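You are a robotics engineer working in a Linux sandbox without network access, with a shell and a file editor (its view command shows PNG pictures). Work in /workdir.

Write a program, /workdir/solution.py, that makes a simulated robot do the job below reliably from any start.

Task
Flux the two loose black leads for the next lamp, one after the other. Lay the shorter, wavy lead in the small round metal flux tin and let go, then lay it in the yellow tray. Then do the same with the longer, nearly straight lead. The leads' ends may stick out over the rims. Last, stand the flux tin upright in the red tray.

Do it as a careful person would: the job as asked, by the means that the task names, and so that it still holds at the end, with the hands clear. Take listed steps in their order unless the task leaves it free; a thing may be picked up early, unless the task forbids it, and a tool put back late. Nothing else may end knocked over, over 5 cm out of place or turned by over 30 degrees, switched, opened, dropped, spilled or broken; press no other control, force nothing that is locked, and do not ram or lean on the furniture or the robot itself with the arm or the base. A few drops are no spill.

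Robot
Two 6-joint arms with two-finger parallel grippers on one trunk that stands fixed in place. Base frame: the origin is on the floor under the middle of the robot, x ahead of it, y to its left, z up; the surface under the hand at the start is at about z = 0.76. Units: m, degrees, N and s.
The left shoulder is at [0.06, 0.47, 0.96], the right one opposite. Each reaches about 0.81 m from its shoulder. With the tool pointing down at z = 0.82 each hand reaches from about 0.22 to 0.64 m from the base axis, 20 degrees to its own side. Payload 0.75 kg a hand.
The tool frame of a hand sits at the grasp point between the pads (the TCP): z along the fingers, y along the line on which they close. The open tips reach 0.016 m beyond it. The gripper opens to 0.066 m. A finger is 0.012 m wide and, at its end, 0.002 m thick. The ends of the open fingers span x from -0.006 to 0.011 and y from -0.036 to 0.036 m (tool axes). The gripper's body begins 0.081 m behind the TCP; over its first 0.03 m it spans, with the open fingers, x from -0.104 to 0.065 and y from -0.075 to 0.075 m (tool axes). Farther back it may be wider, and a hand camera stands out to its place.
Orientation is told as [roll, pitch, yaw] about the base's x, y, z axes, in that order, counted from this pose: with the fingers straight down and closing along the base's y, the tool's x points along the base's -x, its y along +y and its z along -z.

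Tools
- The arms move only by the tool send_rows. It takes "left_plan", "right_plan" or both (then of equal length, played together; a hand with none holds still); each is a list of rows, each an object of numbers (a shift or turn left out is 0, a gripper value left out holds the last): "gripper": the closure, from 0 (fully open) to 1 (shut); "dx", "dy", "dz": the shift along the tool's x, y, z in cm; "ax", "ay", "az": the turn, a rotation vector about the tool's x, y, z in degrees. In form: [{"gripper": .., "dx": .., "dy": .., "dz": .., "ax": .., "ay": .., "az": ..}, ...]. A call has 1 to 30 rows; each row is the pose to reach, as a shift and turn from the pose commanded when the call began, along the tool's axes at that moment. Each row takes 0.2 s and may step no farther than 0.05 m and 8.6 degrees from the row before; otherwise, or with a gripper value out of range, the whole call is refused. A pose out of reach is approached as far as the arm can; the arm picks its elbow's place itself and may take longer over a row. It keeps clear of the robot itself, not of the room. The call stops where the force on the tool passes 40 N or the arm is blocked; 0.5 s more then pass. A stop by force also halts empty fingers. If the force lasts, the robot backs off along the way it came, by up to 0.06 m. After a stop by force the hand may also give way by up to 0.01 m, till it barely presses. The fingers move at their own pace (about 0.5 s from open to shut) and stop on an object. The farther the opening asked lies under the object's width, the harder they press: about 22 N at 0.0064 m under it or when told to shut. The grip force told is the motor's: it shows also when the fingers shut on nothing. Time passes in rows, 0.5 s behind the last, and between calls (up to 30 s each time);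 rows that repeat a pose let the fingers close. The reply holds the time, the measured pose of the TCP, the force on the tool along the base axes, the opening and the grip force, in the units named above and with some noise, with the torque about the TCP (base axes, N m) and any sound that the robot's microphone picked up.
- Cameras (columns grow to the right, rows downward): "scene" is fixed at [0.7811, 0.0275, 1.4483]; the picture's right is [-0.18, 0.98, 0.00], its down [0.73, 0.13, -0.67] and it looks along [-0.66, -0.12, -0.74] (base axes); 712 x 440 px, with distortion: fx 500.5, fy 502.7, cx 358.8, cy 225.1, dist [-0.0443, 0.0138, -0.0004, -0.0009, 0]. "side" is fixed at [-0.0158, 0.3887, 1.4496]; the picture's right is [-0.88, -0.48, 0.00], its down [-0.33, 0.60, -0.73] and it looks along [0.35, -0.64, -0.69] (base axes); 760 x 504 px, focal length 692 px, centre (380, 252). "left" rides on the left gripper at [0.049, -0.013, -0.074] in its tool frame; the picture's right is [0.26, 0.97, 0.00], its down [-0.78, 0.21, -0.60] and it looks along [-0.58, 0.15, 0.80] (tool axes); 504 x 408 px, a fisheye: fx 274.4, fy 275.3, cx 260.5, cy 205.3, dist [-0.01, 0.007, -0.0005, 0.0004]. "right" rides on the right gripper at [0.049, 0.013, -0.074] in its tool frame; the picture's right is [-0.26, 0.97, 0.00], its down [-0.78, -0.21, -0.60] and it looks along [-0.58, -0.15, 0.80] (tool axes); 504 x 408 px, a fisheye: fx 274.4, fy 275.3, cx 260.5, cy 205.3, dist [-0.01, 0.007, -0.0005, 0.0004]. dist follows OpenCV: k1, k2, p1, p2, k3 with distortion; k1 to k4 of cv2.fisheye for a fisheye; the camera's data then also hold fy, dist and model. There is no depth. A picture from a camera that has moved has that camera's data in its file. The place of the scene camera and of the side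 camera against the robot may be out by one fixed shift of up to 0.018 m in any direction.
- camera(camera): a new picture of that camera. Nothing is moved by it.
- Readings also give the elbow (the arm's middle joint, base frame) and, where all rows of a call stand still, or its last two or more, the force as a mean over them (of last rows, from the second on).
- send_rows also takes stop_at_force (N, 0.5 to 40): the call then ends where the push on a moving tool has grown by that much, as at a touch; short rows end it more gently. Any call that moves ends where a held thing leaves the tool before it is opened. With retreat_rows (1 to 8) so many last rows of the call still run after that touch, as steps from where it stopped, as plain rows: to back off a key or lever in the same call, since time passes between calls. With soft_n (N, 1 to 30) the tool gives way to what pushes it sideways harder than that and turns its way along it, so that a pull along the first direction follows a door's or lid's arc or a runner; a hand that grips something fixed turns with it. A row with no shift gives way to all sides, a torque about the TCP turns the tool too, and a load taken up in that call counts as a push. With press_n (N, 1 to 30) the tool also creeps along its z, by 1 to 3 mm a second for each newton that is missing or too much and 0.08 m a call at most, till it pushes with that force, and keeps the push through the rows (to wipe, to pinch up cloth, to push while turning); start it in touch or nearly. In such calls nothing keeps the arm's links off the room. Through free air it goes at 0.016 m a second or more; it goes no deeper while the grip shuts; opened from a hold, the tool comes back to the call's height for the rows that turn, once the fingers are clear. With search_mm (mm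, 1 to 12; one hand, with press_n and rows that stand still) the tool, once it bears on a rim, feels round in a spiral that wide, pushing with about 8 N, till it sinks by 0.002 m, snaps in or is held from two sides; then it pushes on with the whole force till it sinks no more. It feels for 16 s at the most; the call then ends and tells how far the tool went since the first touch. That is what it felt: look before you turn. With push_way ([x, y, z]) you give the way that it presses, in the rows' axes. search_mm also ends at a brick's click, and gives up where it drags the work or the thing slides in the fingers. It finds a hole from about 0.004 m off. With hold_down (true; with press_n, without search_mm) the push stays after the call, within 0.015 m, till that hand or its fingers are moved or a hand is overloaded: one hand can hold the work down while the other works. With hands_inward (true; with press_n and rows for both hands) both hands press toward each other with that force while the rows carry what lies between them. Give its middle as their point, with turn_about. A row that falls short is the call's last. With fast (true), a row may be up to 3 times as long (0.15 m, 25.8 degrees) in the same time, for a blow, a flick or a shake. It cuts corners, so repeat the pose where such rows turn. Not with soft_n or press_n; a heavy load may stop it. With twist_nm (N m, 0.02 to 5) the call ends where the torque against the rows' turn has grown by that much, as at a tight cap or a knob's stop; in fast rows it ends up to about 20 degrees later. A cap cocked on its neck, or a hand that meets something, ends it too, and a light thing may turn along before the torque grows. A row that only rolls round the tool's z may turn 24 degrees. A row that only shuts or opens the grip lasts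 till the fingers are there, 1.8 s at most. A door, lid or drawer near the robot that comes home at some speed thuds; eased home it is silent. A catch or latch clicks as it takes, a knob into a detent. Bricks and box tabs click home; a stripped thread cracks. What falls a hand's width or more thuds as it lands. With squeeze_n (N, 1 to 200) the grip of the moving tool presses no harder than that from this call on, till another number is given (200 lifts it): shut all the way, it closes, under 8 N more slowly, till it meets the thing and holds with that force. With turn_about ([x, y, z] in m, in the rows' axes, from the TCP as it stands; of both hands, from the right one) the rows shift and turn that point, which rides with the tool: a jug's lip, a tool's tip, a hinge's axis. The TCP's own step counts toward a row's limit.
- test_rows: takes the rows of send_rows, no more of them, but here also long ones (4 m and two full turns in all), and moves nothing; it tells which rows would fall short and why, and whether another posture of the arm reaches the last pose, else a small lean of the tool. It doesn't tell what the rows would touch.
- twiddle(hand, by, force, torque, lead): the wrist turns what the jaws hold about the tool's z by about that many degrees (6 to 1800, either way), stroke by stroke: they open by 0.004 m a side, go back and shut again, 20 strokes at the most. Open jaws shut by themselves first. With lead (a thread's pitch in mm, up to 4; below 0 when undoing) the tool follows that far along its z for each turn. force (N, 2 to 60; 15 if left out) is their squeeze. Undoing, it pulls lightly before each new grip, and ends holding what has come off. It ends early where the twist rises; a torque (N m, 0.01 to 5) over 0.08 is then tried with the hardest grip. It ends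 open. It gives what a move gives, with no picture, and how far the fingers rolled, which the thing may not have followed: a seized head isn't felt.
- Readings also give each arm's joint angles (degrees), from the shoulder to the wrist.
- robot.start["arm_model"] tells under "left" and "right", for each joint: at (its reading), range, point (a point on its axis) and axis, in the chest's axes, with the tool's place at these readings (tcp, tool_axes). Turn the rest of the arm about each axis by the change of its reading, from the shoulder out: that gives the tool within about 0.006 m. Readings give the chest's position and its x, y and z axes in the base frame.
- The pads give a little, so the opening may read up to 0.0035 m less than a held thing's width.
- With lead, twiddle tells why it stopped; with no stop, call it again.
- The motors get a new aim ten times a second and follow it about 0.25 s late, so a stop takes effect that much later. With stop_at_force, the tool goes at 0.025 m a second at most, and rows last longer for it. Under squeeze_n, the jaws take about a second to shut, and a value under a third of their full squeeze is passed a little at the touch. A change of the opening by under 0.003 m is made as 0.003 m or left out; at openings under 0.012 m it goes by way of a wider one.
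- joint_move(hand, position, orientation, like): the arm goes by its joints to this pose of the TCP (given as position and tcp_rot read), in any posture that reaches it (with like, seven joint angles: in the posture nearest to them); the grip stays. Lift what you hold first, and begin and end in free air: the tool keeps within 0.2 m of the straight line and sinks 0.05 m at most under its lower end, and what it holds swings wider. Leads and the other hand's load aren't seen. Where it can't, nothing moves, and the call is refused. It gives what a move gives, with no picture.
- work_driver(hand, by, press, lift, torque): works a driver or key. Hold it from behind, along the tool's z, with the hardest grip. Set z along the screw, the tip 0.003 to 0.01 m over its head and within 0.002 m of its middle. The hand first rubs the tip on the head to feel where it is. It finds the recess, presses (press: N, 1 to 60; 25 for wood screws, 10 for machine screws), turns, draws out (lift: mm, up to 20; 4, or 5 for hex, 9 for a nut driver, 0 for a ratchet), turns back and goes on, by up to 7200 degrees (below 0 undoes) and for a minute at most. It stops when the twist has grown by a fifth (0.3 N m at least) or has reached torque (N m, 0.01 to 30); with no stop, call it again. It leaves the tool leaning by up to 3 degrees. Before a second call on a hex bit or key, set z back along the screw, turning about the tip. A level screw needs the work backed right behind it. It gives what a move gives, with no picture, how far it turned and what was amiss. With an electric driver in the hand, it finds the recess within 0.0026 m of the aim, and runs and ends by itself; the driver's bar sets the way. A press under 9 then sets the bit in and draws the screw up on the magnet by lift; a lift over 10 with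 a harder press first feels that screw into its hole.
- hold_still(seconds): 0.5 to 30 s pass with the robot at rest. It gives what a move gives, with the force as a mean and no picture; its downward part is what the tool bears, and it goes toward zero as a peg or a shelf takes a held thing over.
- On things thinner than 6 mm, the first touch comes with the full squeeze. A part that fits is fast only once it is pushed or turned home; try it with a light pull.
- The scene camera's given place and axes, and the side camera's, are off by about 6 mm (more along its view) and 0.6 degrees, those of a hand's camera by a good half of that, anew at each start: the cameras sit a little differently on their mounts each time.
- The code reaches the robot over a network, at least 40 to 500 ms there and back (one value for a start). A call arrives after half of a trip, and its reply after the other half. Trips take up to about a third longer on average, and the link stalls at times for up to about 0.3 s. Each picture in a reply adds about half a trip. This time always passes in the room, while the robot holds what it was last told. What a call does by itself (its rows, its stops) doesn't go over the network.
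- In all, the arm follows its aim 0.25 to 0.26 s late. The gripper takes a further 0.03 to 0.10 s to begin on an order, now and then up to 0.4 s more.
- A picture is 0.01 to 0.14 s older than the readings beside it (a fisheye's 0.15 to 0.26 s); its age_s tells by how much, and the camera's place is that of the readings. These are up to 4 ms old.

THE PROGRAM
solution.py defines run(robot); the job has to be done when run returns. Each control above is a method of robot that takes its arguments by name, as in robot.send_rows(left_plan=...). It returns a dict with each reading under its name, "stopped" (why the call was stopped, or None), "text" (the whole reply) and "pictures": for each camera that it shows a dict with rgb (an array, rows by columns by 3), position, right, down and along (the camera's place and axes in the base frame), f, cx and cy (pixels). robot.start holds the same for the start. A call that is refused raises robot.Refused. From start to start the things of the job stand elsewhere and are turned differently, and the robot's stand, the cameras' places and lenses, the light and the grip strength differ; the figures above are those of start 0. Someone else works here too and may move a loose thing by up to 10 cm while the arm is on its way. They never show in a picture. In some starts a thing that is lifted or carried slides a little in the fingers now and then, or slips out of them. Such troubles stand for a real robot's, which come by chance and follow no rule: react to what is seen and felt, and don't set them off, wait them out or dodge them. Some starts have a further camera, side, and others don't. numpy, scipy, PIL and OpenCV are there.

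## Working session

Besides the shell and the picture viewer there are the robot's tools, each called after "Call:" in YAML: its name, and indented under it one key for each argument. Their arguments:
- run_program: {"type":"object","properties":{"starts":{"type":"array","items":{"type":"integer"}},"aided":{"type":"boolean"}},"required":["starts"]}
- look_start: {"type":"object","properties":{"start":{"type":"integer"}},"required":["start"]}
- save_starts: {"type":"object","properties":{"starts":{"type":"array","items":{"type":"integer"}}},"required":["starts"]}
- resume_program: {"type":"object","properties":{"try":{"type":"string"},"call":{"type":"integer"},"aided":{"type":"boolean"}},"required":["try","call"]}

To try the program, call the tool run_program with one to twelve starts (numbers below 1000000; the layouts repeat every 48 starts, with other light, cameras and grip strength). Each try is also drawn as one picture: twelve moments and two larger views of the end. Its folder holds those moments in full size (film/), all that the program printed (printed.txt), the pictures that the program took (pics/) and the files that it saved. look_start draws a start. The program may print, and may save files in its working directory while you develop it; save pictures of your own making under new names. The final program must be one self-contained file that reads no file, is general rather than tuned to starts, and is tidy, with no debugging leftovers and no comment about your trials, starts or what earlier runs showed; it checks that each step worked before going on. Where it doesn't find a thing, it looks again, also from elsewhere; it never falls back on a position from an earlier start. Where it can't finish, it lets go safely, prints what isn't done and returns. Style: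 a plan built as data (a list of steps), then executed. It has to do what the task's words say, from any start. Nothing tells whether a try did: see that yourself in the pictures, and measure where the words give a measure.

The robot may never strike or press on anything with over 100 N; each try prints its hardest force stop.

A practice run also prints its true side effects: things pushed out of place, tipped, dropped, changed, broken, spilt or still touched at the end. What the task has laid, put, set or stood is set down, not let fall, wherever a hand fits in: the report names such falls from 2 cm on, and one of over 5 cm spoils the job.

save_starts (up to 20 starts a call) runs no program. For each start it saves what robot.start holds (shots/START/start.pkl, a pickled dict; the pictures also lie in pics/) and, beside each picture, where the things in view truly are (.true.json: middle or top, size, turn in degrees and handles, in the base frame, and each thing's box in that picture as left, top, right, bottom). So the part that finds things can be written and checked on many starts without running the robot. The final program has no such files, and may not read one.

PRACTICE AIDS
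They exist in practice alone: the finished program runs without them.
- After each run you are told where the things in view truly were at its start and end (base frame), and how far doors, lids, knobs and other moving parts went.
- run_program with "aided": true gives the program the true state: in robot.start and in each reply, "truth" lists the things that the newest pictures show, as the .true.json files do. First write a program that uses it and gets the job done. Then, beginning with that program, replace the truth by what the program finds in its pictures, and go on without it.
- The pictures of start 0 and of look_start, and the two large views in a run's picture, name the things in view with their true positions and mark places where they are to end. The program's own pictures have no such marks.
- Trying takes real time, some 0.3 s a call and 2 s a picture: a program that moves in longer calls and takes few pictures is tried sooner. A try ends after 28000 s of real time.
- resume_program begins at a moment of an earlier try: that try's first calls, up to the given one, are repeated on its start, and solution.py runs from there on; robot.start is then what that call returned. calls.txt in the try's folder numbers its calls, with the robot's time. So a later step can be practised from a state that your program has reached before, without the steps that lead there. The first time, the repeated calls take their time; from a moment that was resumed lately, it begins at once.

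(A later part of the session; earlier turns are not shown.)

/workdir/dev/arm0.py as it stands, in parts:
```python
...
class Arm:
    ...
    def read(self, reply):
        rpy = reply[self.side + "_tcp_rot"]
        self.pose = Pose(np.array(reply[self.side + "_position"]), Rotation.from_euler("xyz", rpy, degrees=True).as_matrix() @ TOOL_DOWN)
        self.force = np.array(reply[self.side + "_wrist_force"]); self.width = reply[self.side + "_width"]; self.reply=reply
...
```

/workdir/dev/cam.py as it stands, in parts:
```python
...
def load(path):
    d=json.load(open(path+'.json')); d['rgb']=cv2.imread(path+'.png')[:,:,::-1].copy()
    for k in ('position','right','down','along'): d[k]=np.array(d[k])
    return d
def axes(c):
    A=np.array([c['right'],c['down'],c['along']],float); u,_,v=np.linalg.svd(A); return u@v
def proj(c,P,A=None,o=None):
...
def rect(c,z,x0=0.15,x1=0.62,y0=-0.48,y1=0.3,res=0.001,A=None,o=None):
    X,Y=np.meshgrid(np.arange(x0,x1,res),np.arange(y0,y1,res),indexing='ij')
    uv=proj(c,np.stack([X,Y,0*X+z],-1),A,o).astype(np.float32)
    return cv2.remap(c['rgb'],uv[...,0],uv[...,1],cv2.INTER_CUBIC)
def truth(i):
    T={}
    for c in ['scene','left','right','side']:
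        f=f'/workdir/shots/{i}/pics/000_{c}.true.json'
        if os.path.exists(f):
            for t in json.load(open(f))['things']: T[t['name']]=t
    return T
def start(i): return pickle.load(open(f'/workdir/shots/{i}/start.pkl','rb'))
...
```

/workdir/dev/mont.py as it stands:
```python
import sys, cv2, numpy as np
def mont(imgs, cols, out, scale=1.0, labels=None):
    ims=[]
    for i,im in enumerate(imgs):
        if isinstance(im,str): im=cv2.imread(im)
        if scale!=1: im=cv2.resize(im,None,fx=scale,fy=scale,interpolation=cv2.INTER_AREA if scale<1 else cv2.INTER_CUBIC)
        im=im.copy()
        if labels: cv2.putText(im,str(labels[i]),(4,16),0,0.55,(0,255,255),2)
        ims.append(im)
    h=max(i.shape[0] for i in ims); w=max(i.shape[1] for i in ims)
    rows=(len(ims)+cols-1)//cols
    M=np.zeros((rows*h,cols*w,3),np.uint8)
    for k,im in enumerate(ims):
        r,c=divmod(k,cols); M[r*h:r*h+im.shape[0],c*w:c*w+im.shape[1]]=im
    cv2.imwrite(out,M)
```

View /workdir/dev/m.png

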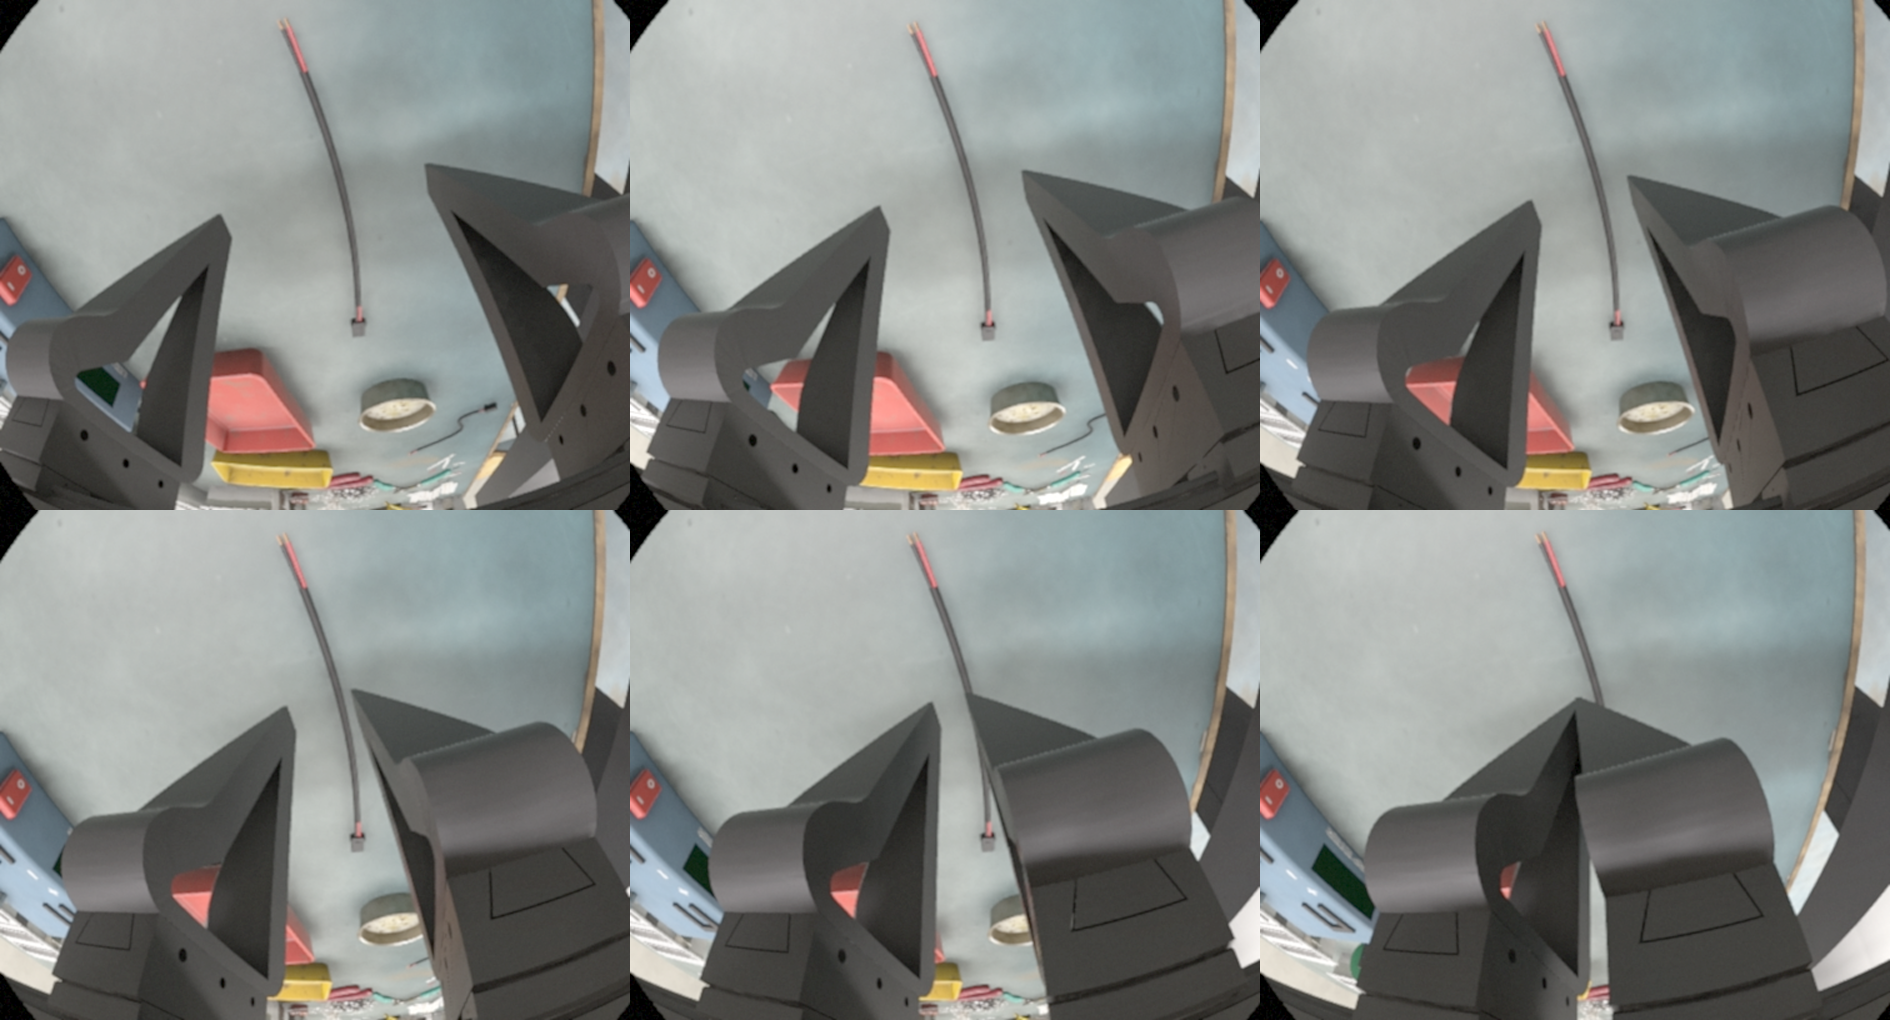

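```bash
cd /workdir; cat > dev/fitfinger.py <<'E'
import sys; sys.path.insert(0,'dev')
from mont import *; from cam import *; from kin import *
from scipy.optimize import least_squares, minimize
from scipy.ndimage import map_coordinates
np.set_printoptions(precision=4,suppress=True,linewidth=200)
log=pickle.load(open('runs/006_start13/log.pkl','rb'))
L=log[18:24]; e=L[0]; c=e['pic']
A=axes(c)@e['R']; o=e['R'].T@(c['position']-e['p']); print(o)
W=[x['w'] for x in L]
obs={'A':[(-1,0,220,214),(-1,1,250,206),(-1,2,272,200),(-1,3,287,196),(-1,4,302,192),(1,0,426,163),(1,1,392,171),(1,2,368,176),(1,3,352,179),(1,4,337,183),(1,5,319,188)],
'B':[(-1,0,231,237),(-1,1,259,231),(-1,2,281,227),(-1,3,295,221),(-1,4,310,218),(1,0,428,192)],
'C':[(-1,0,200,472),(-1,1,236,478),(-1,2,263,480),(-1,3,282,480),(-1,4,305,481),(1,0,532,438),(1,1,490,455)],
'Kin':[(1,5,316,266),(1,4,368,258),(1,3,408,249),(1,2,450,241),(-1,5,235,287),(-1,3,165,299)],
'Kout':[(1,5,462,228),(1,4,507,219),(1,3,545,212),(1,2,574,206),(-1,5,135,298),(-1,4,108,302),(-1,3,85,306),(-1,2,66,309)],
'Kside':[(1,5,510,310),(1,4,560,295),(1,3,596,283),(-1,5,106,350),(-1,4,80,350),(-1,3,60,350),(-1,2,48,352)],
'Base':[(1,5,552,455),(1,4,604,430),(-1,5,88,462),(-1,4,70,465),(-1,3,52,465)]}
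def res(x,ob,dy=0): return np.concatenate([proj(c,[x[0],s*(W[k]/2+x[1]),x[2]],A,o+[0,dy,0])-(np.array([u,v])+0.5)/1.25+0.5 for s,k,u,v in ob])
r=least_squares(lambda x:res(x[:3],obs['A'],x[3]),[0,0,0.016,0]); dy=r.x[3]; print('dy',dy)
for n,ob in obs.items():
    r=least_squares(lambda x:res(x,ob,dy),[0,0,0.0]); print(n,r.x,abs(r.fun).max().round(1))
E
python3 dev/fitfinger.py
```

```text
[ 0.0488  0.0131 -0.0737]
dy 8.441890137624113e-05
A [0.0065 0.0003 0.0207] 1.1
B [-0.0024  0.0001  0.0195] 1.5
C [-0.027   0.007  -0.0506] 4.6
Kin [ 0.0242  0.0064 -0.0415] 5.9
Kout [ 0.0252  0.0245 -0.0409] 7.4
Kside [ 0.023   0.0259 -0.0512] 11.5
Base [ 0.0183  0.0256 -0.0662] 9.0
```

```bash
cd /workdir; cat > dev/fitfinger2.py <<'E'
import sys; sys.path.insert(0,'dev')
from mont import *; from cam import *; from kin import *
from scipy.optimize import least_squares, minimize
from scipy.ndimage import map_coordinates
np.set_printoptions(precision=4,suppress=True,linewidth=200)
def edges(M,w):
    D,A_,B,C=M; out=[];tan=[];sg=[]
    for s in (-1,1):
        f=lambda P:np.array([P[0],s*(w/2+P[1]),P[2]])
        for P,Q,ts in ((D,A_,np.linspace(0.35,0.95,12)),(A_,B,np.linspace(.25,.75,4)),(B,C,np.linspace(0.03,0.5,12))):
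            for t in ts: out.append(f(P+(Q-P)*t)); tan.append(f(Q)-f(P)); sg.append(s)
    return np.array(out),np.array(tan),np.array(sg)
def score(M,w,c,A,o,G,d=1.5):
    P,T,s=edges(M,w); uv=proj(c,P,A,o); t=proj(c,P+T*.01,A,o)-uv; t/=np.linalg.norm(t,axis=1)[:,None]
    n=np.c_[t[:,1],-t[:,0]]*(-s)[:,None]
    g=lambda q:map_coordinates(G,[q[:,1],q[:,0]],order=1)
    return np.clip(g(uv+n*d)-g(uv-n*d),-1,1).mean()
def prep(c,s=1.0): return cv2.GaussianBlur(np.log(c['rgb'].max(2).astype(np.float32)+20),(0,0),s)
def calib(M,w,c,A,o):
    G=prep(c,2.5); best=max(((score(M,w,c,A,o+[x,y,z],G,4),x,y,z) for x in np.arange(-.009,.01,.003) for y in np.arange(-.009,.01,.002) for z in (-.006,0,.006)))
    G=prep(c); r=minimize(lambda x:-score(M,w,c,A,o+x/1000,G),np.array(best[1:])*1000,method='Nelder-Mead',options=dict(initial_simplex=np.array(best[1:])*1000+np.r_[np.zeros((1,3)),np.eye(3)*1.5],xatol=.05,fatol=1e-4))
    return r.x/1000,-r.fun
if __name__=='__main__':
  M=np.array([[0.019,0.018,-0.02],[0.0065,0.0003,0.0207],[-0.0024,0.0001,0.0195],[-0.027,0.001,-0.0506]])
  S=[]
  for st in (13,14):
    log=pickle.load(open(f'runs/006_start{st}/log.pkl','rb'))
    for L in (log[5:9],log[18:22]):
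        e=L[0]; c=e['pic']; S.append([axes(c)@e['R'],e['R'].T@(c['position']-e['p']),L])
  def tot(M,k,off,sig=1,d=1.5): A,o,L=S[k]; return np.mean([score(M,e['w'],e['pic'],A,o+off,e['G%d'%sig],d) for e in L])
  for s in S:
    for e in s[2]: e['G1']=prep(e['pic']); e['G3']=prep(e['pic'],3)
  offs=np.zeros((4,3))
  def unpack(x): return M+np.array([[x[0],x[1],0],x[2:5],x[5:8],[x[8],x[9],0]])/1000
  for sig,d in ((3,4),(1,1.5)):
    r=minimize(lambda x:-tot(unpack(x),1,0,sig,d),np.zeros(10),method='Powell',bounds=[(-8,8)]*2+[(-1.5,1.5)]*6+[(-6,6)]*2); M=unpack(r.x); print(M,r.fun)
  for k in range(4):
    A,o,L=S[k]
    for e in L: print(k,e['w'],*calib(M,e['w'],e['pic'],A,o))
  O={'left':[],'right':[]}
  for i in range(34):
    s=start(i)
    for side in O:
        c=s['pictures'][side]; p=np.array(s[side+'_position']); R=rot(s[side+'_tcp_rot'])
        x,sc=calib(M,s[side+'_width'],c,axes(c)@R,R.T@(c['position']-p)); O[side].append([*x,sc])
  for side in O: a=np.array(O[side]); print(side,a.mean(0),a.std(0),a.min(0),a.max(0))
  pickle.dump((M,O),open('dev/finger.pkl','wb'))
E
python3 dev/fitfinger2.py
```

```text
[[ 0.0137  0.0227 -0.02  ]
 [ 0.0071  0.0004  0.0203]
 [-0.0033 -0.      0.0189]
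 [-0.0265  0.007  -0.0506]] -0.7022014
[[ 0.0142  0.0209 -0.02  ]
 [ 0.0077 -0.0003  0.0198]
 [-0.0025 -0.0003  0.018 ]
 [-0.0269  0.0067 -0.0506]] -0.59514964
0 0.066 [-0.0011 -0.0024  0.0048] 0.5609874725341797
0 0.0449 [-0.0013 -0.0023  0.0052] 0.6061741709709167
0 0.03 [-0.0013 -0.0024  0.0051] 0.5477211475372314
0 0.0201 [-0.0021 -0.002   0.0073] 0.5876478552818298
1 0.066 [ 0.0005  0.0003 -0.0012] 0.6327759027481079
1 0.0449 [ 0.0001  0.0002 -0.0004] 0.6335822939872742
1 0.03 [-0.0024 -0.0013  0.0065] 0.537090003490448
1 0.0201 [-0.0013 -0.0004  0.0031] 0.6090025901794434
2 0.066 [0.0013 0.0007 0.001 ] 0.5644739866256714
2 0.045 [-0.0005  0.0021  0.006 ] 0.45423904061317444
2 0.03 [0.0005 0.0011 0.0029] 0.5756222605705261
2 0.02 [-0.0004  0.0013  0.0051] 0.5927752256393433
3 0.066 [0.0009 0.0034 0.0012] 0.7876801490783691
3 0.045 [0.0007 0.0033 0.0017] 0.7998589277267456
3 0.03 [0.0003 0.0032 0.0027] 0.7917898893356323
3 0.02 [-0.0007  0.0027  0.0051] 0.8202596306800842
left [-0.0015  0.0004  0.0024  0.652 ] [0.0029 0.002  0.0037 0.0752] [-0.0077 -0.0035 -0.0053  0.4145] [0.0039 0.0064 0.009  0.7811]
right [-0.002   0.0001  0.0017  0.6143] [0.0026 0.0026 0.0032 0.1062] [-0.0077 -0.0052 -0.0064  0.4028] [0.0033 0.0044 0.0081 0.7745]
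```

```bash
cd /workdir; cat > dev/fitfinger3.py <<'E'
import sys; sys.path.insert(0,'dev')
from fitfinger2 import *
M,O=pickle.load(open('dev/finger.pkl','rb'))
data=[]
for i in range(34):
    s=start(i)
    for side in O:
        c=s['pictures'][side]; p=np.array(s[side+'_position']); R=rot(s[side+'_tcp_rot'])
        data.append([axes(c)@R,R.T@(c['position']-p),np.array(O[side][i][:3]),[(s[side+'_width'],c)]])
for st in (13,14):
    log=pickle.load(open(f'runs/006_start{st}/log.pkl','rb'))
    for k,L in enumerate((log[5:9],log[18:22])):
        data[2*st+k][3]+=[(e['w'],e['pic']) for e in L]
def measure(M,w,c,A,o):
    G=c.setdefault('G',prep(c)); P,T,s=edges(M,w); uv=proj(c,P,A,o); t=proj(c,P+T*.01,A,o)-uv; t/=np.linalg.norm(t,axis=1)[:,None]
    n=np.c_[t[:,1],-t[:,0]]*(-s)[:,None]; d=np.arange(-5,5.1,.25); q=uv[:,None]+n[:,None]*d[:,None]
    pr=np.gradient(np.exp(map_coordinates(G,[q[...,1],q[...,0]],order=1)),axis=1)*4; k=pr.argmax(1)
    return uv+n*d[k][:,None],n,np.clip(pr.max(1)/15-0.3,0,1)
for it in range(5):
    ms=[[measure(M,w,c,A,o+off) for w,c in L] for A,o,off,L in data]
    def res(M,D,m,off): return np.concatenate([((proj(c,edges(M,w)[0],D[0],D[1]+off)-e)*n).sum(1)*wt for (w,c),(e,n,wt) in zip(D[3],m)])
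    for D,m in zip(data,ms): D[2]=least_squares(lambda x:np.r_[res(M,D,m,x),x/0.004],D[2],loss='soft_l1',x_scale=1e-3).x
    un=lambda x:M+np.array([[x[0],x[1],0],x[2:5],x[5:8],[x[8],x[9],0]])/1000
    r=least_squares(lambda x:np.r_[np.concatenate([res(un(x),D,m,D[2])*(3 if len(m)>1 else 1) for D,m in zip(data,ms)]),x*.3],np.zeros(10),loss='soft_l1'); M=un(r.x)
    offs=np.array([D[2] for D in data]); mu=offs.mean(0)*[1,0,1]; M=M-mu
    for D in data: D[2]=D[2]-mu
    print(M.tolist() if it==4 else '',np.median(abs(r.fun)),offs.std(0))
print(np.mean([abs(res(M,D,m,D[2])[:56]) for D,m in zip(data,ms)],0).round(1))
for k in (26,27,28,29):
    D=data[k]
    for j in range(5):
        D1=[D[0],D[1],D[2],D[3][j:j+1]]
        print(k,D[3][j][0],least_squares(lambda x:np.r_[res(M,D1,ms[k][j:j+1],x),x/0.004],D[2],loss='soft_l1',x_scale=1e-3).x)
E
python3 dev/fitfinger3.py
```

```text
 0.3707187784444844 [0.0028 0.0023 0.0035]
 0.35899577034108865 [0.0029 0.0023 0.0036]
 0.32680050794364934 [0.0029 0.0023 0.0037]
 0.33103903882770436 [0.0029 0.0023 0.0037]
[[0.015962733243604053, 0.02058508887633926, -0.020868761867528455], [0.009092758512629895, 0.0002073867470852834, 0.01885677720639521], [-0.0008193504988657034, -0.0003297338402387827, 0.016983294185161275], [-0.026992780208999784, 0.007197493575677516, -0.051468761867528454]] 0.32507960009923165 [0.0029 0.0023 0.0037]
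[0.7 0.5 0.4 0.5 0.5 0.5 0.4 0.5 0.4 0.5 0.4 0.4 0.5 0.5 0.6 0.5 0.6 0.5 0.3 0.4 0.4 0.4 0.3 0.3 0.5 0.5 0.5 0.7 0.5 0.4 0.4 0.4 0.5 0.4 0.4 0.4 0.5 0.6 0.5 0.7 0.6 0.7 0.5 0.5 0.4 0.4 0.4 0.4 0.3
 0.4 0.4 0.5 0.5 0.4 0.7 0.6]
26 0.066 [-0.     -0.0025  0.0026]
26 0.066 [-0.0001 -0.0025  0.0026]
26 0.0449 [-0.0002 -0.0025  0.0028]
26 0.03 [ 0.0004 -0.0028  0.0013]
26 0.0201 [ 0.0002 -0.0026  0.0021]
27 0.066 [ 0.0024  0.0009 -0.0031]
27 0.066 [ 0.0023  0.0009 -0.0032]
27 0.0449 [ 0.0022  0.0009 -0.0027]
27 0.03 [ 0.0023  0.0009 -0.003 ]
27 0.0201 [ 0.0021  0.0008 -0.0024]
28 0.066 [ 0.0034  0.0009 -0.001 ]
28 0.066 [ 0.0033  0.0009 -0.0009]
28 0.045 [ 0.0033  0.0009 -0.0008]
28 0.03 [ 0.0032  0.001  -0.0005]
28 0.02 [ 0.0033  0.0009 -0.0005]
29 0.066 [ 0.0031  0.0031 -0.0008]
29 0.066 [ 0.0031  0.0031 -0.0006]
29 0.045 [ 0.0031  0.003  -0.0005]
29 0.03 [ 0.003   0.0031 -0.0002]
29 0.02 [ 0.003  0.003 -0.   ]
```

```bash
cd /workdir; cat > dev/leadview.py <<'E'
import sys; sys.path.insert(0,'dev')
from mont import *; from cam import *; from kin import *
OFF={(13,'left'):[-0.0001,-0.0025,0.0026],(13,'right'):[0.0023,0.0009,-0.0031],(14,'left'):[0.0033,0.0009,-0.0009],(14,'right'):[0.0031,0.0031,-0.0007]}
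def getlog(st):
    log=pickle.load(open(f'runs/006_start{st}/log.pkl','rb'))
    for e in log: e['pic']['position']=e['pic']['position']+e['R']@OFF[st,e['side']]
    return log
if __name__=='__main__':
  ims=[]
  for st,i,name in ((13,5,'threaded housing wire'),(14,5,'threaded housing wire'),(13,18,'connector lead'),(14,18,'connector lead')):
    e=getlog(st)[i]; t=truth(st)[name]; c=np.array(t['centre']); a=np.radians(t['yaw'])
    U,V=np.meshgrid(np.arange(-.11,.11,.00025),np.arange(.04,-.04,-.00025))
    P=c*[1,1,0]+U[...,None]*[np.cos(a),np.sin(a),0]+V[...,None]*[-np.sin(a),np.cos(a),0]+[0,0,0.762]
    uv=proj(e['pic'],P).astype(np.float32); im=cv2.remap(e['pic']['rgb'][:,:,::-1],uv[...,0],uv[...,1],cv2.INTER_CUBIC).copy()
    for u in range(0,880,40): cv2.line(im,(u,0),(u,6),(0,0,255)); 
    for v in range(0,320,40): cv2.line(im,(0,v),(6,v),(0,0,255))
    ims.append(im)
  mont(ims,2,'dev/m.png')
E
python3 dev/leadview.py
```

```text
(no output)
```

View /workdir/dev/m.png

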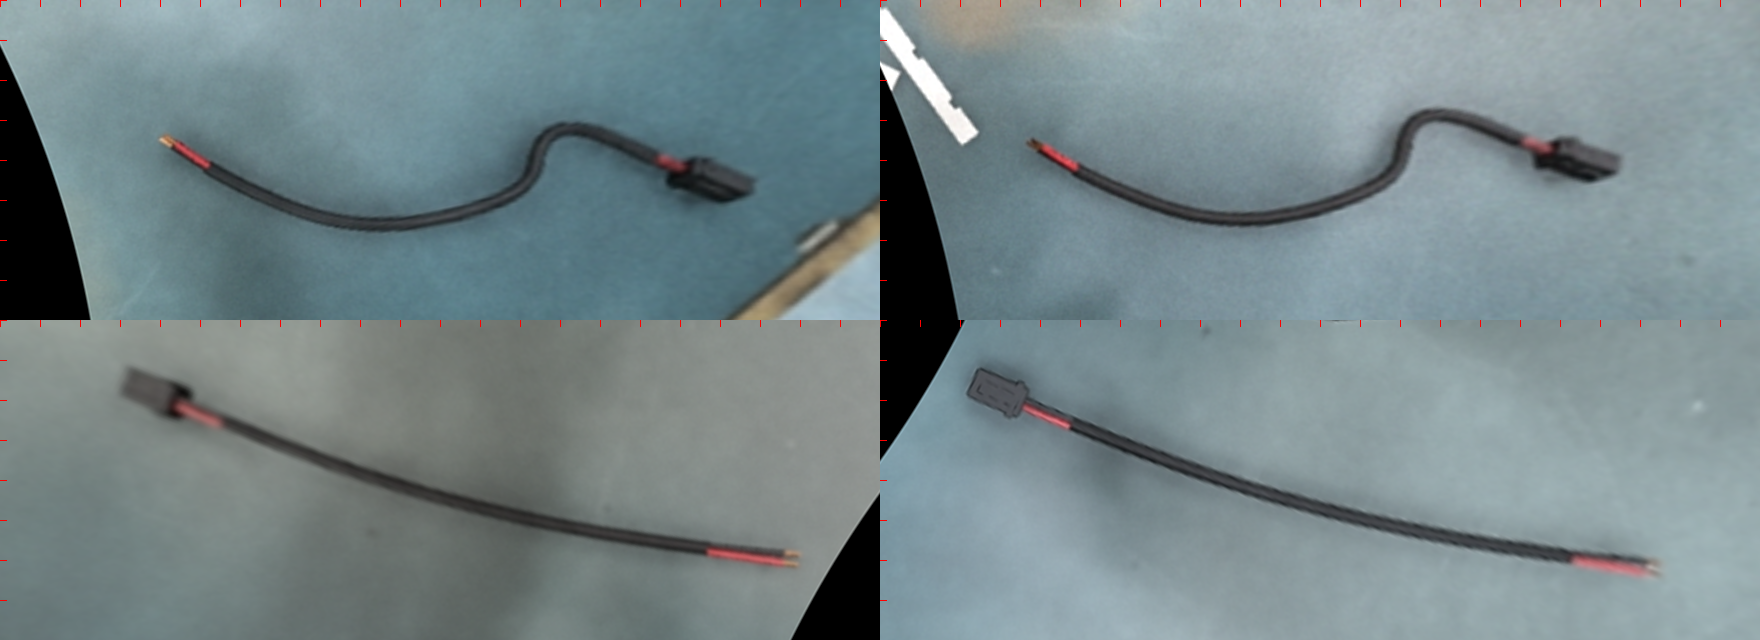

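```bash
cd /workdir; cat > dev/leadfit.py <<'E'
import sys; sys.path.insert(0,'dev')
from leadview import *
from scipy.optimize import least_squares
from scipy.ndimage import map_coordinates
from scipy.interpolate import CubicSpline
np.set_printoptions(precision=1,suppress=True,linewidth=200)
which=sys.argv[1]
if which=='w':
    name='threaded housing wire'; idx=[0,1,2,3,4,5,11,12]
    px=[(163,139),(208,164),(260,192),(320,216),(380,224),(440,215),(495,197),(528,178),(538,148),(568,129),(615,139),(660,158),(688,170),(753,190)]
    Z=[2,2,2,2,2,2,3,4,5,5,5,5,5,5]; marks={1:'out',11:'in'}
else:
    name='connector lead'; idx=[13,14,15,16,17,18,24,25]
    px=[(799,239),(708,231),(600,214),(500,192),(400,166),(300,134),(222,103),(185,86),(124,62)]
    Z=[2]*9; marks={1:'out',6:'in'}
M=np.array([[u*.25-110,40-v*.25,z] for (u,v),z in zip(px,Z)]); M[:,:2]-=(M[0,:2]+M[-1,:2])/2+[0,0]
if which=='w': M[:,:2]*=0.95
s=np.r_[0,np.cumsum(np.linalg.norm(np.diff(M,axis=0),axis=1))]
V=[]
for st in (13,14):
    log=getlog(st); t=truth(st)[name]
    for k,i in enumerate(idx):
        e=log[i]; V.append(dict(c=e['pic'],p=e['p'],R=kin_R if 0 else rz(np.radians(t['yaw'])),o=np.array(t['centre'])*[1,1,0]+[0,0,.76],x=np.zeros(6),g=(st,k>5)))
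for st in (0,2,4,5,10,13,16,17,6,7,14):
  for cam in ('scene','side'):
    c=start(st)['pictures'][cam]; t=truth(st)[name]
    if np.linalg.norm(c['position']-t['centre'])/c['f']<0.0015: V.append(dict(c=c,p=np.array(t['centre']),R=rz(np.radians(t['yaw'])),o=np.array(t['centre'])*[1,1,0]+[0,0,.76],x=np.zeros(6),g=None))
def pr(v,P,x=None):
    x=v['x'] if x is None else x
    W=P/1000@v['R'].T+v['o']; W=(W-v['p'])@Rot.from_rotvec(x[3:],degrees=True).as_matrix().T+v['p']+x[:3]/1000
    return proj(v['c'],W)
ss=np.linspace(s[1]+1,s[-3]-1,50); B=CubicSpline(s,np.eye(len(s)))
for v in V:
    im=v['c']['rgb'].astype(np.float32); g=im[...,1]; k=cv2.getStructuringElement(2,(21,21) if v['g'] else (9,9))
    cl=cv2.morphologyEx(g,cv2.MORPH_CLOSE,k); v['D']=cv2.GaussianBlur((cl-g)/(cl+20),(0,0),1.5 if v['g'] else .7); v['red']=cv2.GaussianBlur(im[...,0]-im[...,1],(0,0),1)
    Dg=cv2.GaussianBlur(v['D'],(0,0),2 if v['g'] else 1); Rg=cv2.GaussianBlur(v['red'],(0,0),3 if v['g'] else 1)
    def sc(x):
        q=pr(v,np.r_[B(ss)@M,B([s[1]*.6,(s[-3]+s[-2])/2])@M],np.r_[x,0,0,0,0]); return map_coordinates(Dg,q.T[::-1],order=1).mean()+map_coordinates(Rg,q[-2:].T[::-1],order=1).mean()/500
    b=max(((sc([a,b]),a,b) for a in np.arange(-26,27,1.5) for b in np.arange(-26,27,1.5))); v['x'][:2]=b[1:]; v['sc']=b[0]
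V=[v for v in V if v['sc']>0.15]; print(len(V))
def meas(v,rng):
    P=B(ss)@M; q=pr(v,P); t=pr(v,B(ss+.5)@M)-q; t/=np.linalg.norm(t,axis=1)[:,None]; n=np.c_[t[:,1],-t[:,0]]
    d=np.arange(-rng,rng+.1,.2)*(1 if v['g'] else .4); Q=q[:,None]+n[:,None]*d[:,None]; p=map_coordinates(v['D'],[Q[...,1],Q[...,0]],order=3); k=p.argmax(1)
    e=q+n*d[k][:,None]; w=np.clip(p.max(1)/.3-.3,0,1)*(k>0)*(k<len(d)-1); S=ss.copy()
    for j,kind in marks.items():
        u=s[j]+np.arange(-5,5,.2); Q=pr(v,B(u)@M); t=Q[30]-Q[20]; t/=np.linalg.norm(t); nn=np.array([t[1],-t[0]]); sc=3 if v['g'] else 1
        p=np.max([map_coordinates(v['red'],(Q+nn*a).T[::-1],order=1) for a in np.linspace(-sc,sc,5)],0); gr=np.gradient(cv2.GaussianBlur(p[:,None],(0,0),3)[:,0])*(-1 if kind=='out' else 1); k=gr.argmax()
        e=np.r_[e,[Q[k]]]; n=np.r_[n,[t]]; w=np.r_[w,3.0*(np.ptp(p)>25)*(0<k<len(u)-1)]; S=np.r_[S,s[j]]
    return B(S),e,n,w
for it,rng in enumerate((10,8,6,5,4,3,3,3,3,3)):
    ms=[meas(v,rng) for v in V]; N=M.size
    def f(x):
        Mx=x[:N].reshape(-1,3); X=x[N:].reshape(-1,6); r=[]
        for v,m,xx in zip(V,ms,X):
            r.append(((pr(v,m[0]@Mx,xx)-m[1])*m[2]).sum(1)*m[3]); r.append(xx[3:]/(3 if v['g'] else .3)); r.append(xx[:3]/(4 if v['g'] else 15))
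        for g in set(v['g'] for v in V if v['g']):
            Y=X[[v['g']==g for v in V]]; r.append(((Y-Y.mean(0))/[1,1,1,.3,.3,.3]).ravel())
        T=B(s,1)@Mx; r.append(((Mx-M)*T).sum(1)*.5); r.append((B(s,2)@Mx).ravel()*10); r.append(((Mx-M)*.1).ravel())
        r.append(((Mx[0]-Mx[1])-(M[0]-M[1]))*.1); 
        return np.concatenate(r)
    r=least_squares(f,np.r_[M.ravel(),np.concatenate([v['x'] for v in V])],loss='soft_l1',max_nfev=4)
    M=r.x[:N].reshape(-1,3)
    u=np.array(M[2]-M[1]); M[0]=M[1]-(s[1])*(lambda a:a/np.linalg.norm(a))(B(s[1]+4,1)@M)
    d=(B(s[-3]-4,1)@M); d/=np.linalg.norm(d); M[-2]=M[-3]+d*(s[-2]-s[-3]); M[-1]=M[-3]+d*(s[-1]-s[-3])
    for v,x in zip(V,r.x[N:].reshape(-1,6)): v['x']=x
print(np.median(abs(r.fun))); print(np.c_[s,M]); print(np.array([v['x'] for v in V[:16]])[[0,5,6,8,13,14]])
pickle.dump((s,M),open(f'dev/lead_{which}.pkl','wb'))
ims=[]
for v in [V[i] for i in (1,2,5,6,9,10,13,15)]:
    q=pr(v,B(np.linspace(0,s[-1],50))@M); c=q.mean(0); f=440/ (np.ptp(q,axis=0).max()+30)
    im=cv2.warpAffine(v['c']['rgb'][:,:,::-1],np.array([[f,0,220-f*c[0]],[0,f,220-f*c[1]]]),(440,440),flags=cv2.INTER_CUBIC)
    for a in (q-c)*f+220: cv2.circle(im,tuple(a.round().astype(int)),1,(0,255,0),-1)
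    ims.append(im)
mont(ims,4,f'dev/m{which}.png',0.9)
E
python3 dev/leadfit.py w & python3 dev/leadfit.py s > dev/o.txt; wait; cat dev/o.txt; python3 -c "
import cv2,numpy as np
cv2.imwrite('dev/m.png',np.vstack([cv2.imread('dev/mw.png'),cv2.imread('dev/ms.png')[:396]]))"
```

```text
26
0.19999999999998916
[[  0.  -71.4   4.1   5.8]
 [ 12.2 -60.5  -1.1   4. ]
 [ 26.3 -47.5  -7.1   2.1]
 [ 41.6 -32.7 -12.3   1.9]
 [ 56.  -18.6 -14.2   2. ]
 [ 70.4  -4.2 -12.6   3.4]
 [ 84.2   8.7  -8.2   4.4]
 [ 93.3  17.1  -2.9   4.2]
 [100.8  20.6   3.3   2.9]
 [109.3  25.9  10.    2.1]
 [120.7  38.9   9.8   2.4]
 [132.3  50.7   3.3   4.9]
 [139.5  56.7  -0.5   6.4]
 [155.7  70.   -8.9   9.7]]
[[-3.3 -0.3  0.2  0.2 -0.3 -1.5]
 [-3.2 -1.  -0.2  0.2 -0.4 -1.8]
 [-3.1 -2.9  0.1  0.6 -0.4 -1.3]
 [-3.1  1.5  0.1 -0.1  0.1  1. ]
 [-1.4  1.  -0.3 -0.2  0.2  1.2]
 [-4.6  0.3  0.9 -0.  -0.1  0.8]]
25
0.23999999999998578
[[  0.   84.2 -23.3   2. ]
 [ 22.8  61.6 -20.1   2. ]
 [ 50.2  34.6 -15.9   2. ]
 [ 75.8   9.6 -10.4   2. ]
 [101.6 -15.4  -3.9   2. ]
 [127.8 -40.4   4.1   2. ]
 [148.8 -59.9  11.9   2. ]
 [159.  -69.3  15.7   2. ]
 [175.4 -84.5  22.    2. ]]
[[ 5.5 -9.5  0.   0.   0.   0. ]
 [ 4.  -5.   0.   0.   0.   0. ]
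 [ 4.  -3.5  0.   0.   0.   0. ]
 [-2.   2.5  0.   0.   0.   0. ]
 [-0.5  1.   0.   0.   0.   0. ]
 [ 1.   2.5  0.   0.   0.   0. ]]
```

View /workdir/dev/m.png

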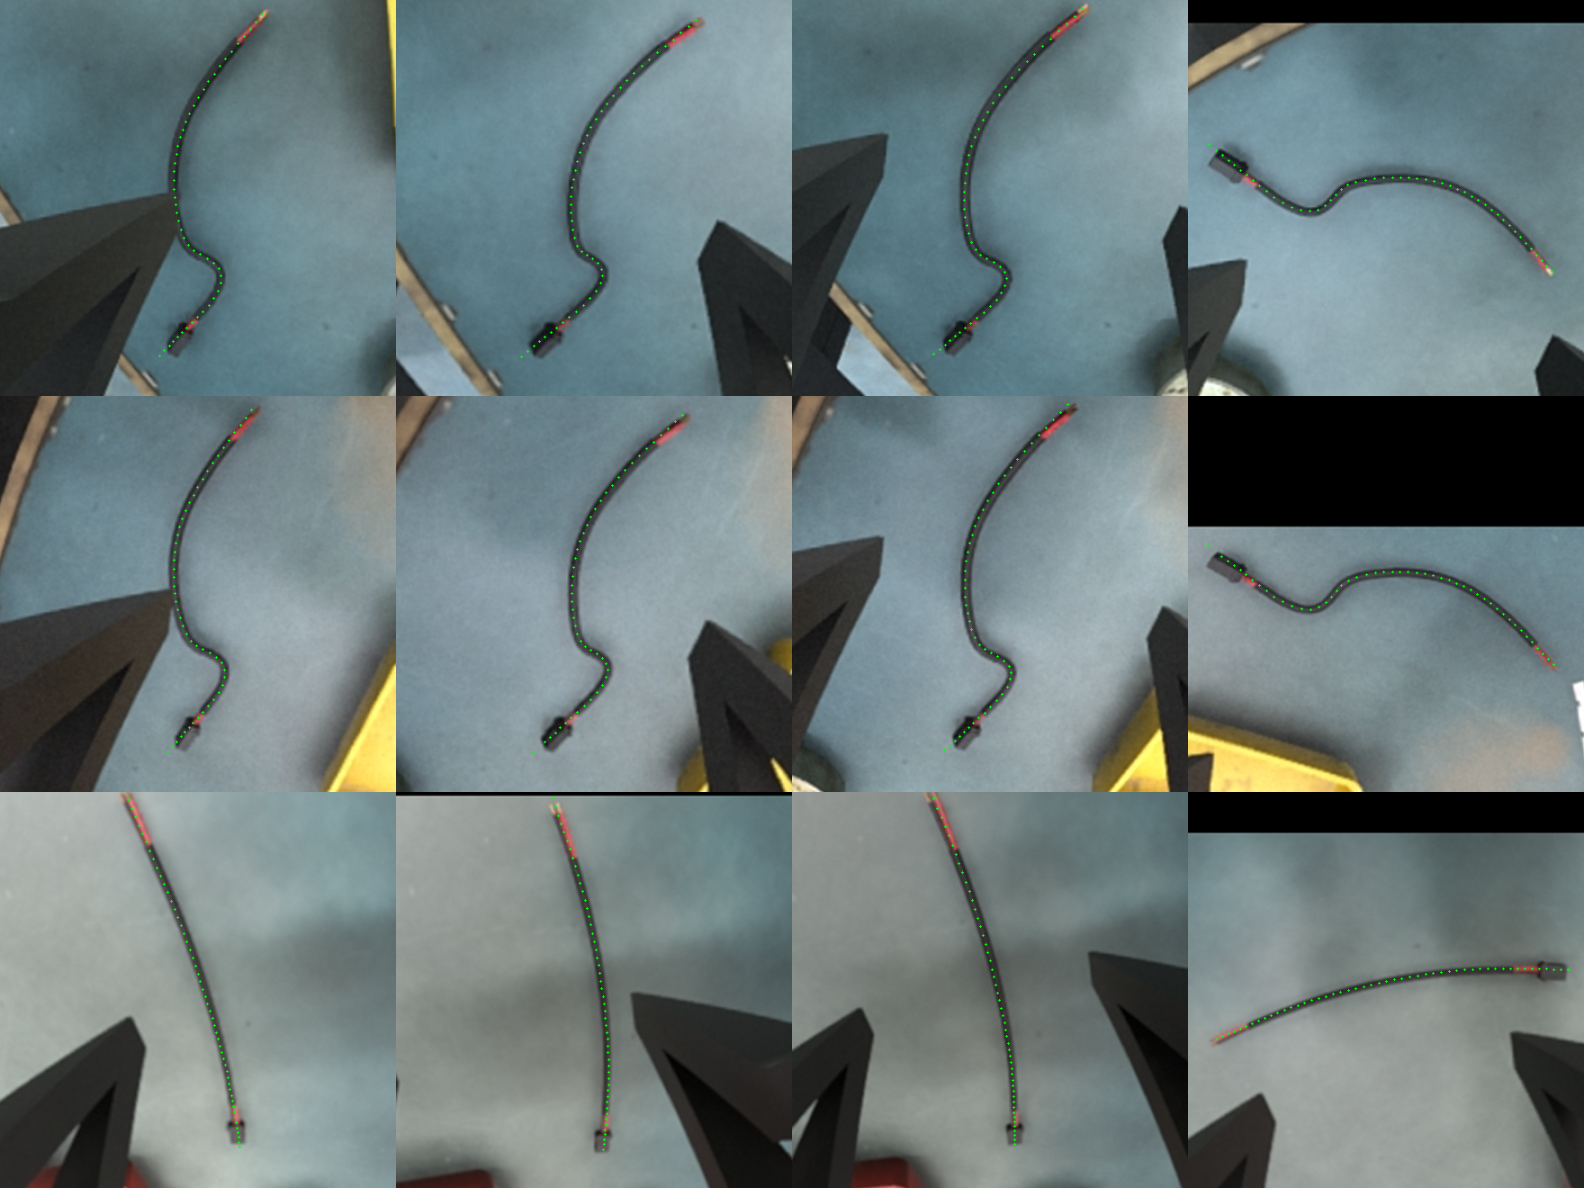

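```bash
cd /workdir; python3 - <<'E'
s=open('dev/leadfit.py').read()
s=s.replace("""    r=least_squares(f,np.r_[M.ravel(),np.concatenate([v['x'] for v in V])],loss='soft_l1',max_nfev=4)
""","""    class r: x=np.r_[M.ravel(),np.concatenate([v['x'] for v in V])]
    r.fun=f(r.x); J=np.array([(f(r.x+e*1e-3)-r.fun)/1e-3 for e in np.eye(len(r.x))]).T; d=np.zeros(len(r.x))
    for _ in range(6):
        w=(1+(r.fun+J@d)**2/.25)**-.25; w[-(len(s)*7+3):]=1; d=np.linalg.lstsq(J*w[:,None],-r.fun*w,rcond=None)[0]
    r.x=r.x+d
""").replace("(753,190)]","(738,186)]").replace("*10); r.append(((Mx-M)*.1)","*6); r.append(((Mx-M)*.1)")
open('dev/leadfit.py','w').write(s)
E
export OMP_NUM_THREADS=1; python3 dev/leadfit.py w & python3 dev/leadfit.py s > dev/o.txt; wait; cat dev/o.txt; python3 -c "
import cv2,numpy as np
cv2.imwrite('dev/m.png',np.vstack([cv2.imread('dev/mw.png')[:396],cv2.imread('dev/ms.png')[:396]]))"
```

```text
26
0.12356692291655479
[[  0.  -70.4   1.6   5.2]
 [ 12.2 -59.5  -3.6   3.1]
 [ 26.3 -47.3  -9.2   1.4]
 [ 41.6 -30.9 -14.8   1.1]
 [ 56.  -16.7 -16.3   1.3]
 [ 70.4  -2.8 -14.5   2.5]
 [ 84.2  11.3  -9.5   3.7]
 [ 93.3  19.5  -3.3   3.1]
 [100.8  23.2   4.1   1.5]
 [109.3  29.1   9.2   0.9]
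 [120.7  41.1   7.9   1. ]
 [132.3  51.4   2.6   3.5]
 [139.5  57.4  -0.9   5.4]
 [152.   67.8  -6.9   8.6]]
[[-1.1 -1.1  0.1  0.2 -0.4 -2.3]
 [-1.  -1.9 -0.1  0.2 -0.5 -2.5]
 [-1.2 -1.2 -0.2 -0.3 -0.8 -2.3]
 [-0.9  2.5  0.3  0.2  0.3  0.2]
 [ 0.5  2.  -0.2  0.2  0.2  0.5]
 [-0.5  1.   1.6  0.5  1.3  0.1]]
25
0.018002854017975183
[[  0.   87.7 -19.6   0.4]
 [ 22.8  65.  -17.    0.2]
 [ 50.2  35.4 -13.1  -0. ]
 [ 75.8  10.   -8.3  -0.1]
 [101.6 -14.9  -2.2  -0.2]
 [127.8 -40.2   5.8  -0.1]
 [148.8 -61.5  13.8   0.7]
 [159.  -70.9  17.5   1.3]
 [175.4 -86.1  23.5   2.1]]
[[ 0.5 -0.7 -0.8 -2.2 -1.4 -1.6]
 [-0.2  0.2 -0.2 -2.  -1.3 -1.5]
 [ 0.6 -1.  -0.7 -2.1 -1.1 -1.4]
 [-1.3 -0.2  0.3  0.7 -0.  -1. ]
 [-0.9 -1.7  0.7  0.6 -0.2 -0.9]
 [ 0.7 -0.2  0.9  0.5 -0.5 -0.9]]
```

View /workdir/dev/m.png

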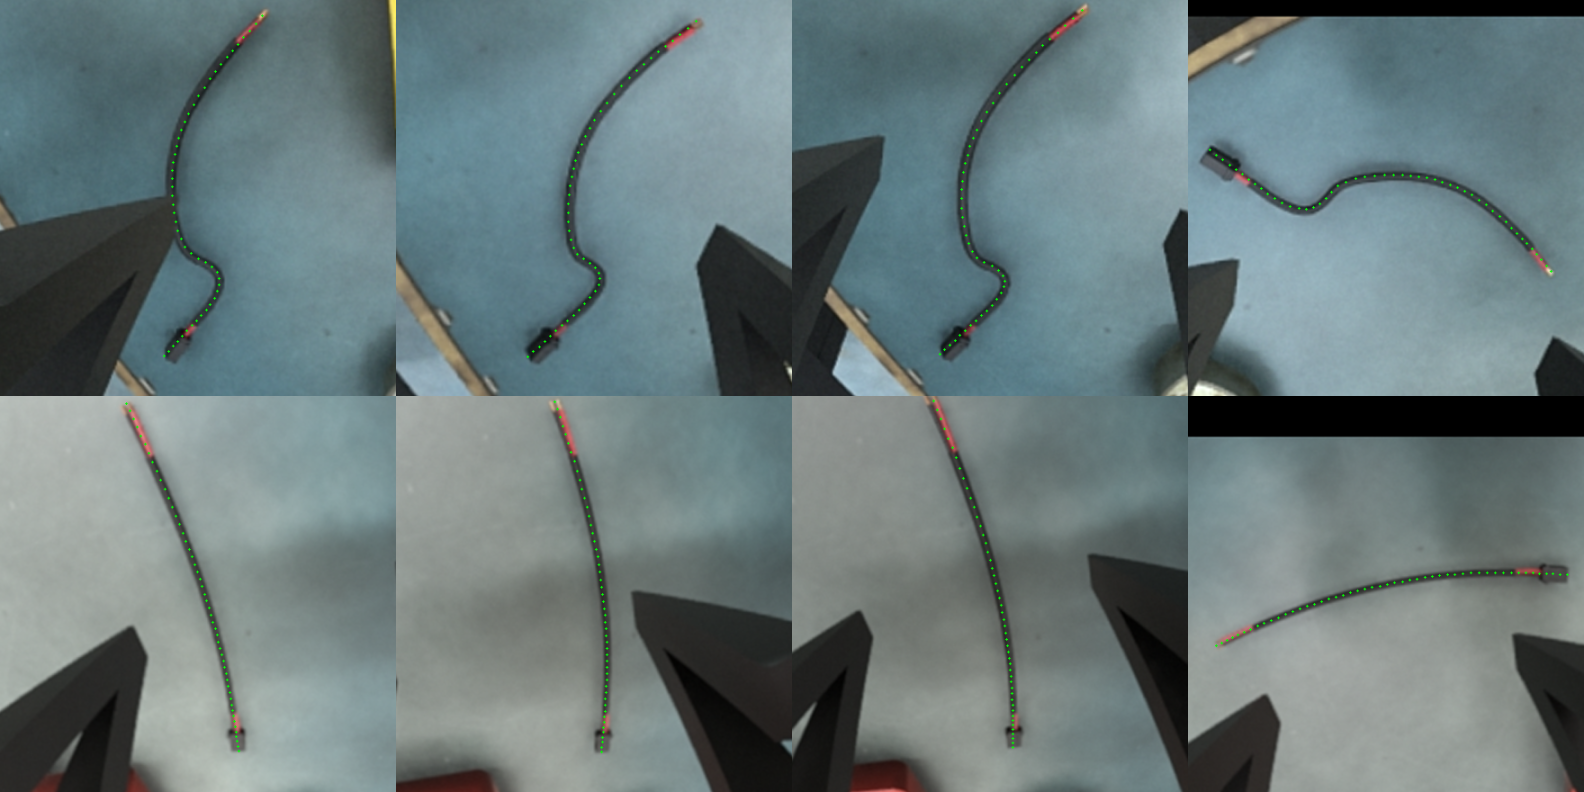

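```bash
cd /workdir; python3 - <<'E'
import sys; sys.path.insert(0,'dev')
from mont import *; from cam import *
ims=[];lab=[]
for i in range(0,34):
    s=start(i);t=truth(i)['flux tin']['centre']
    for c in ('scene','side','left','right'):
        uv=proj(s['pictures'][c],[t[0],t[1],.783])
        if c in('left','right') and not 40<uv[1]<110: continue
        if c=='side' and i%3: continue
        ims.append(rect(s['pictures'][c],0.783,t[0]-.065,t[0]+.065,t[1]-.065,t[1]+.065,0.00082)[:,:,::-1]); lab.append(f'{i}{c[:2]}')
mont(ims[:60],12,'dev/m.png',1,lab)
E
```

```text
(no output)
```

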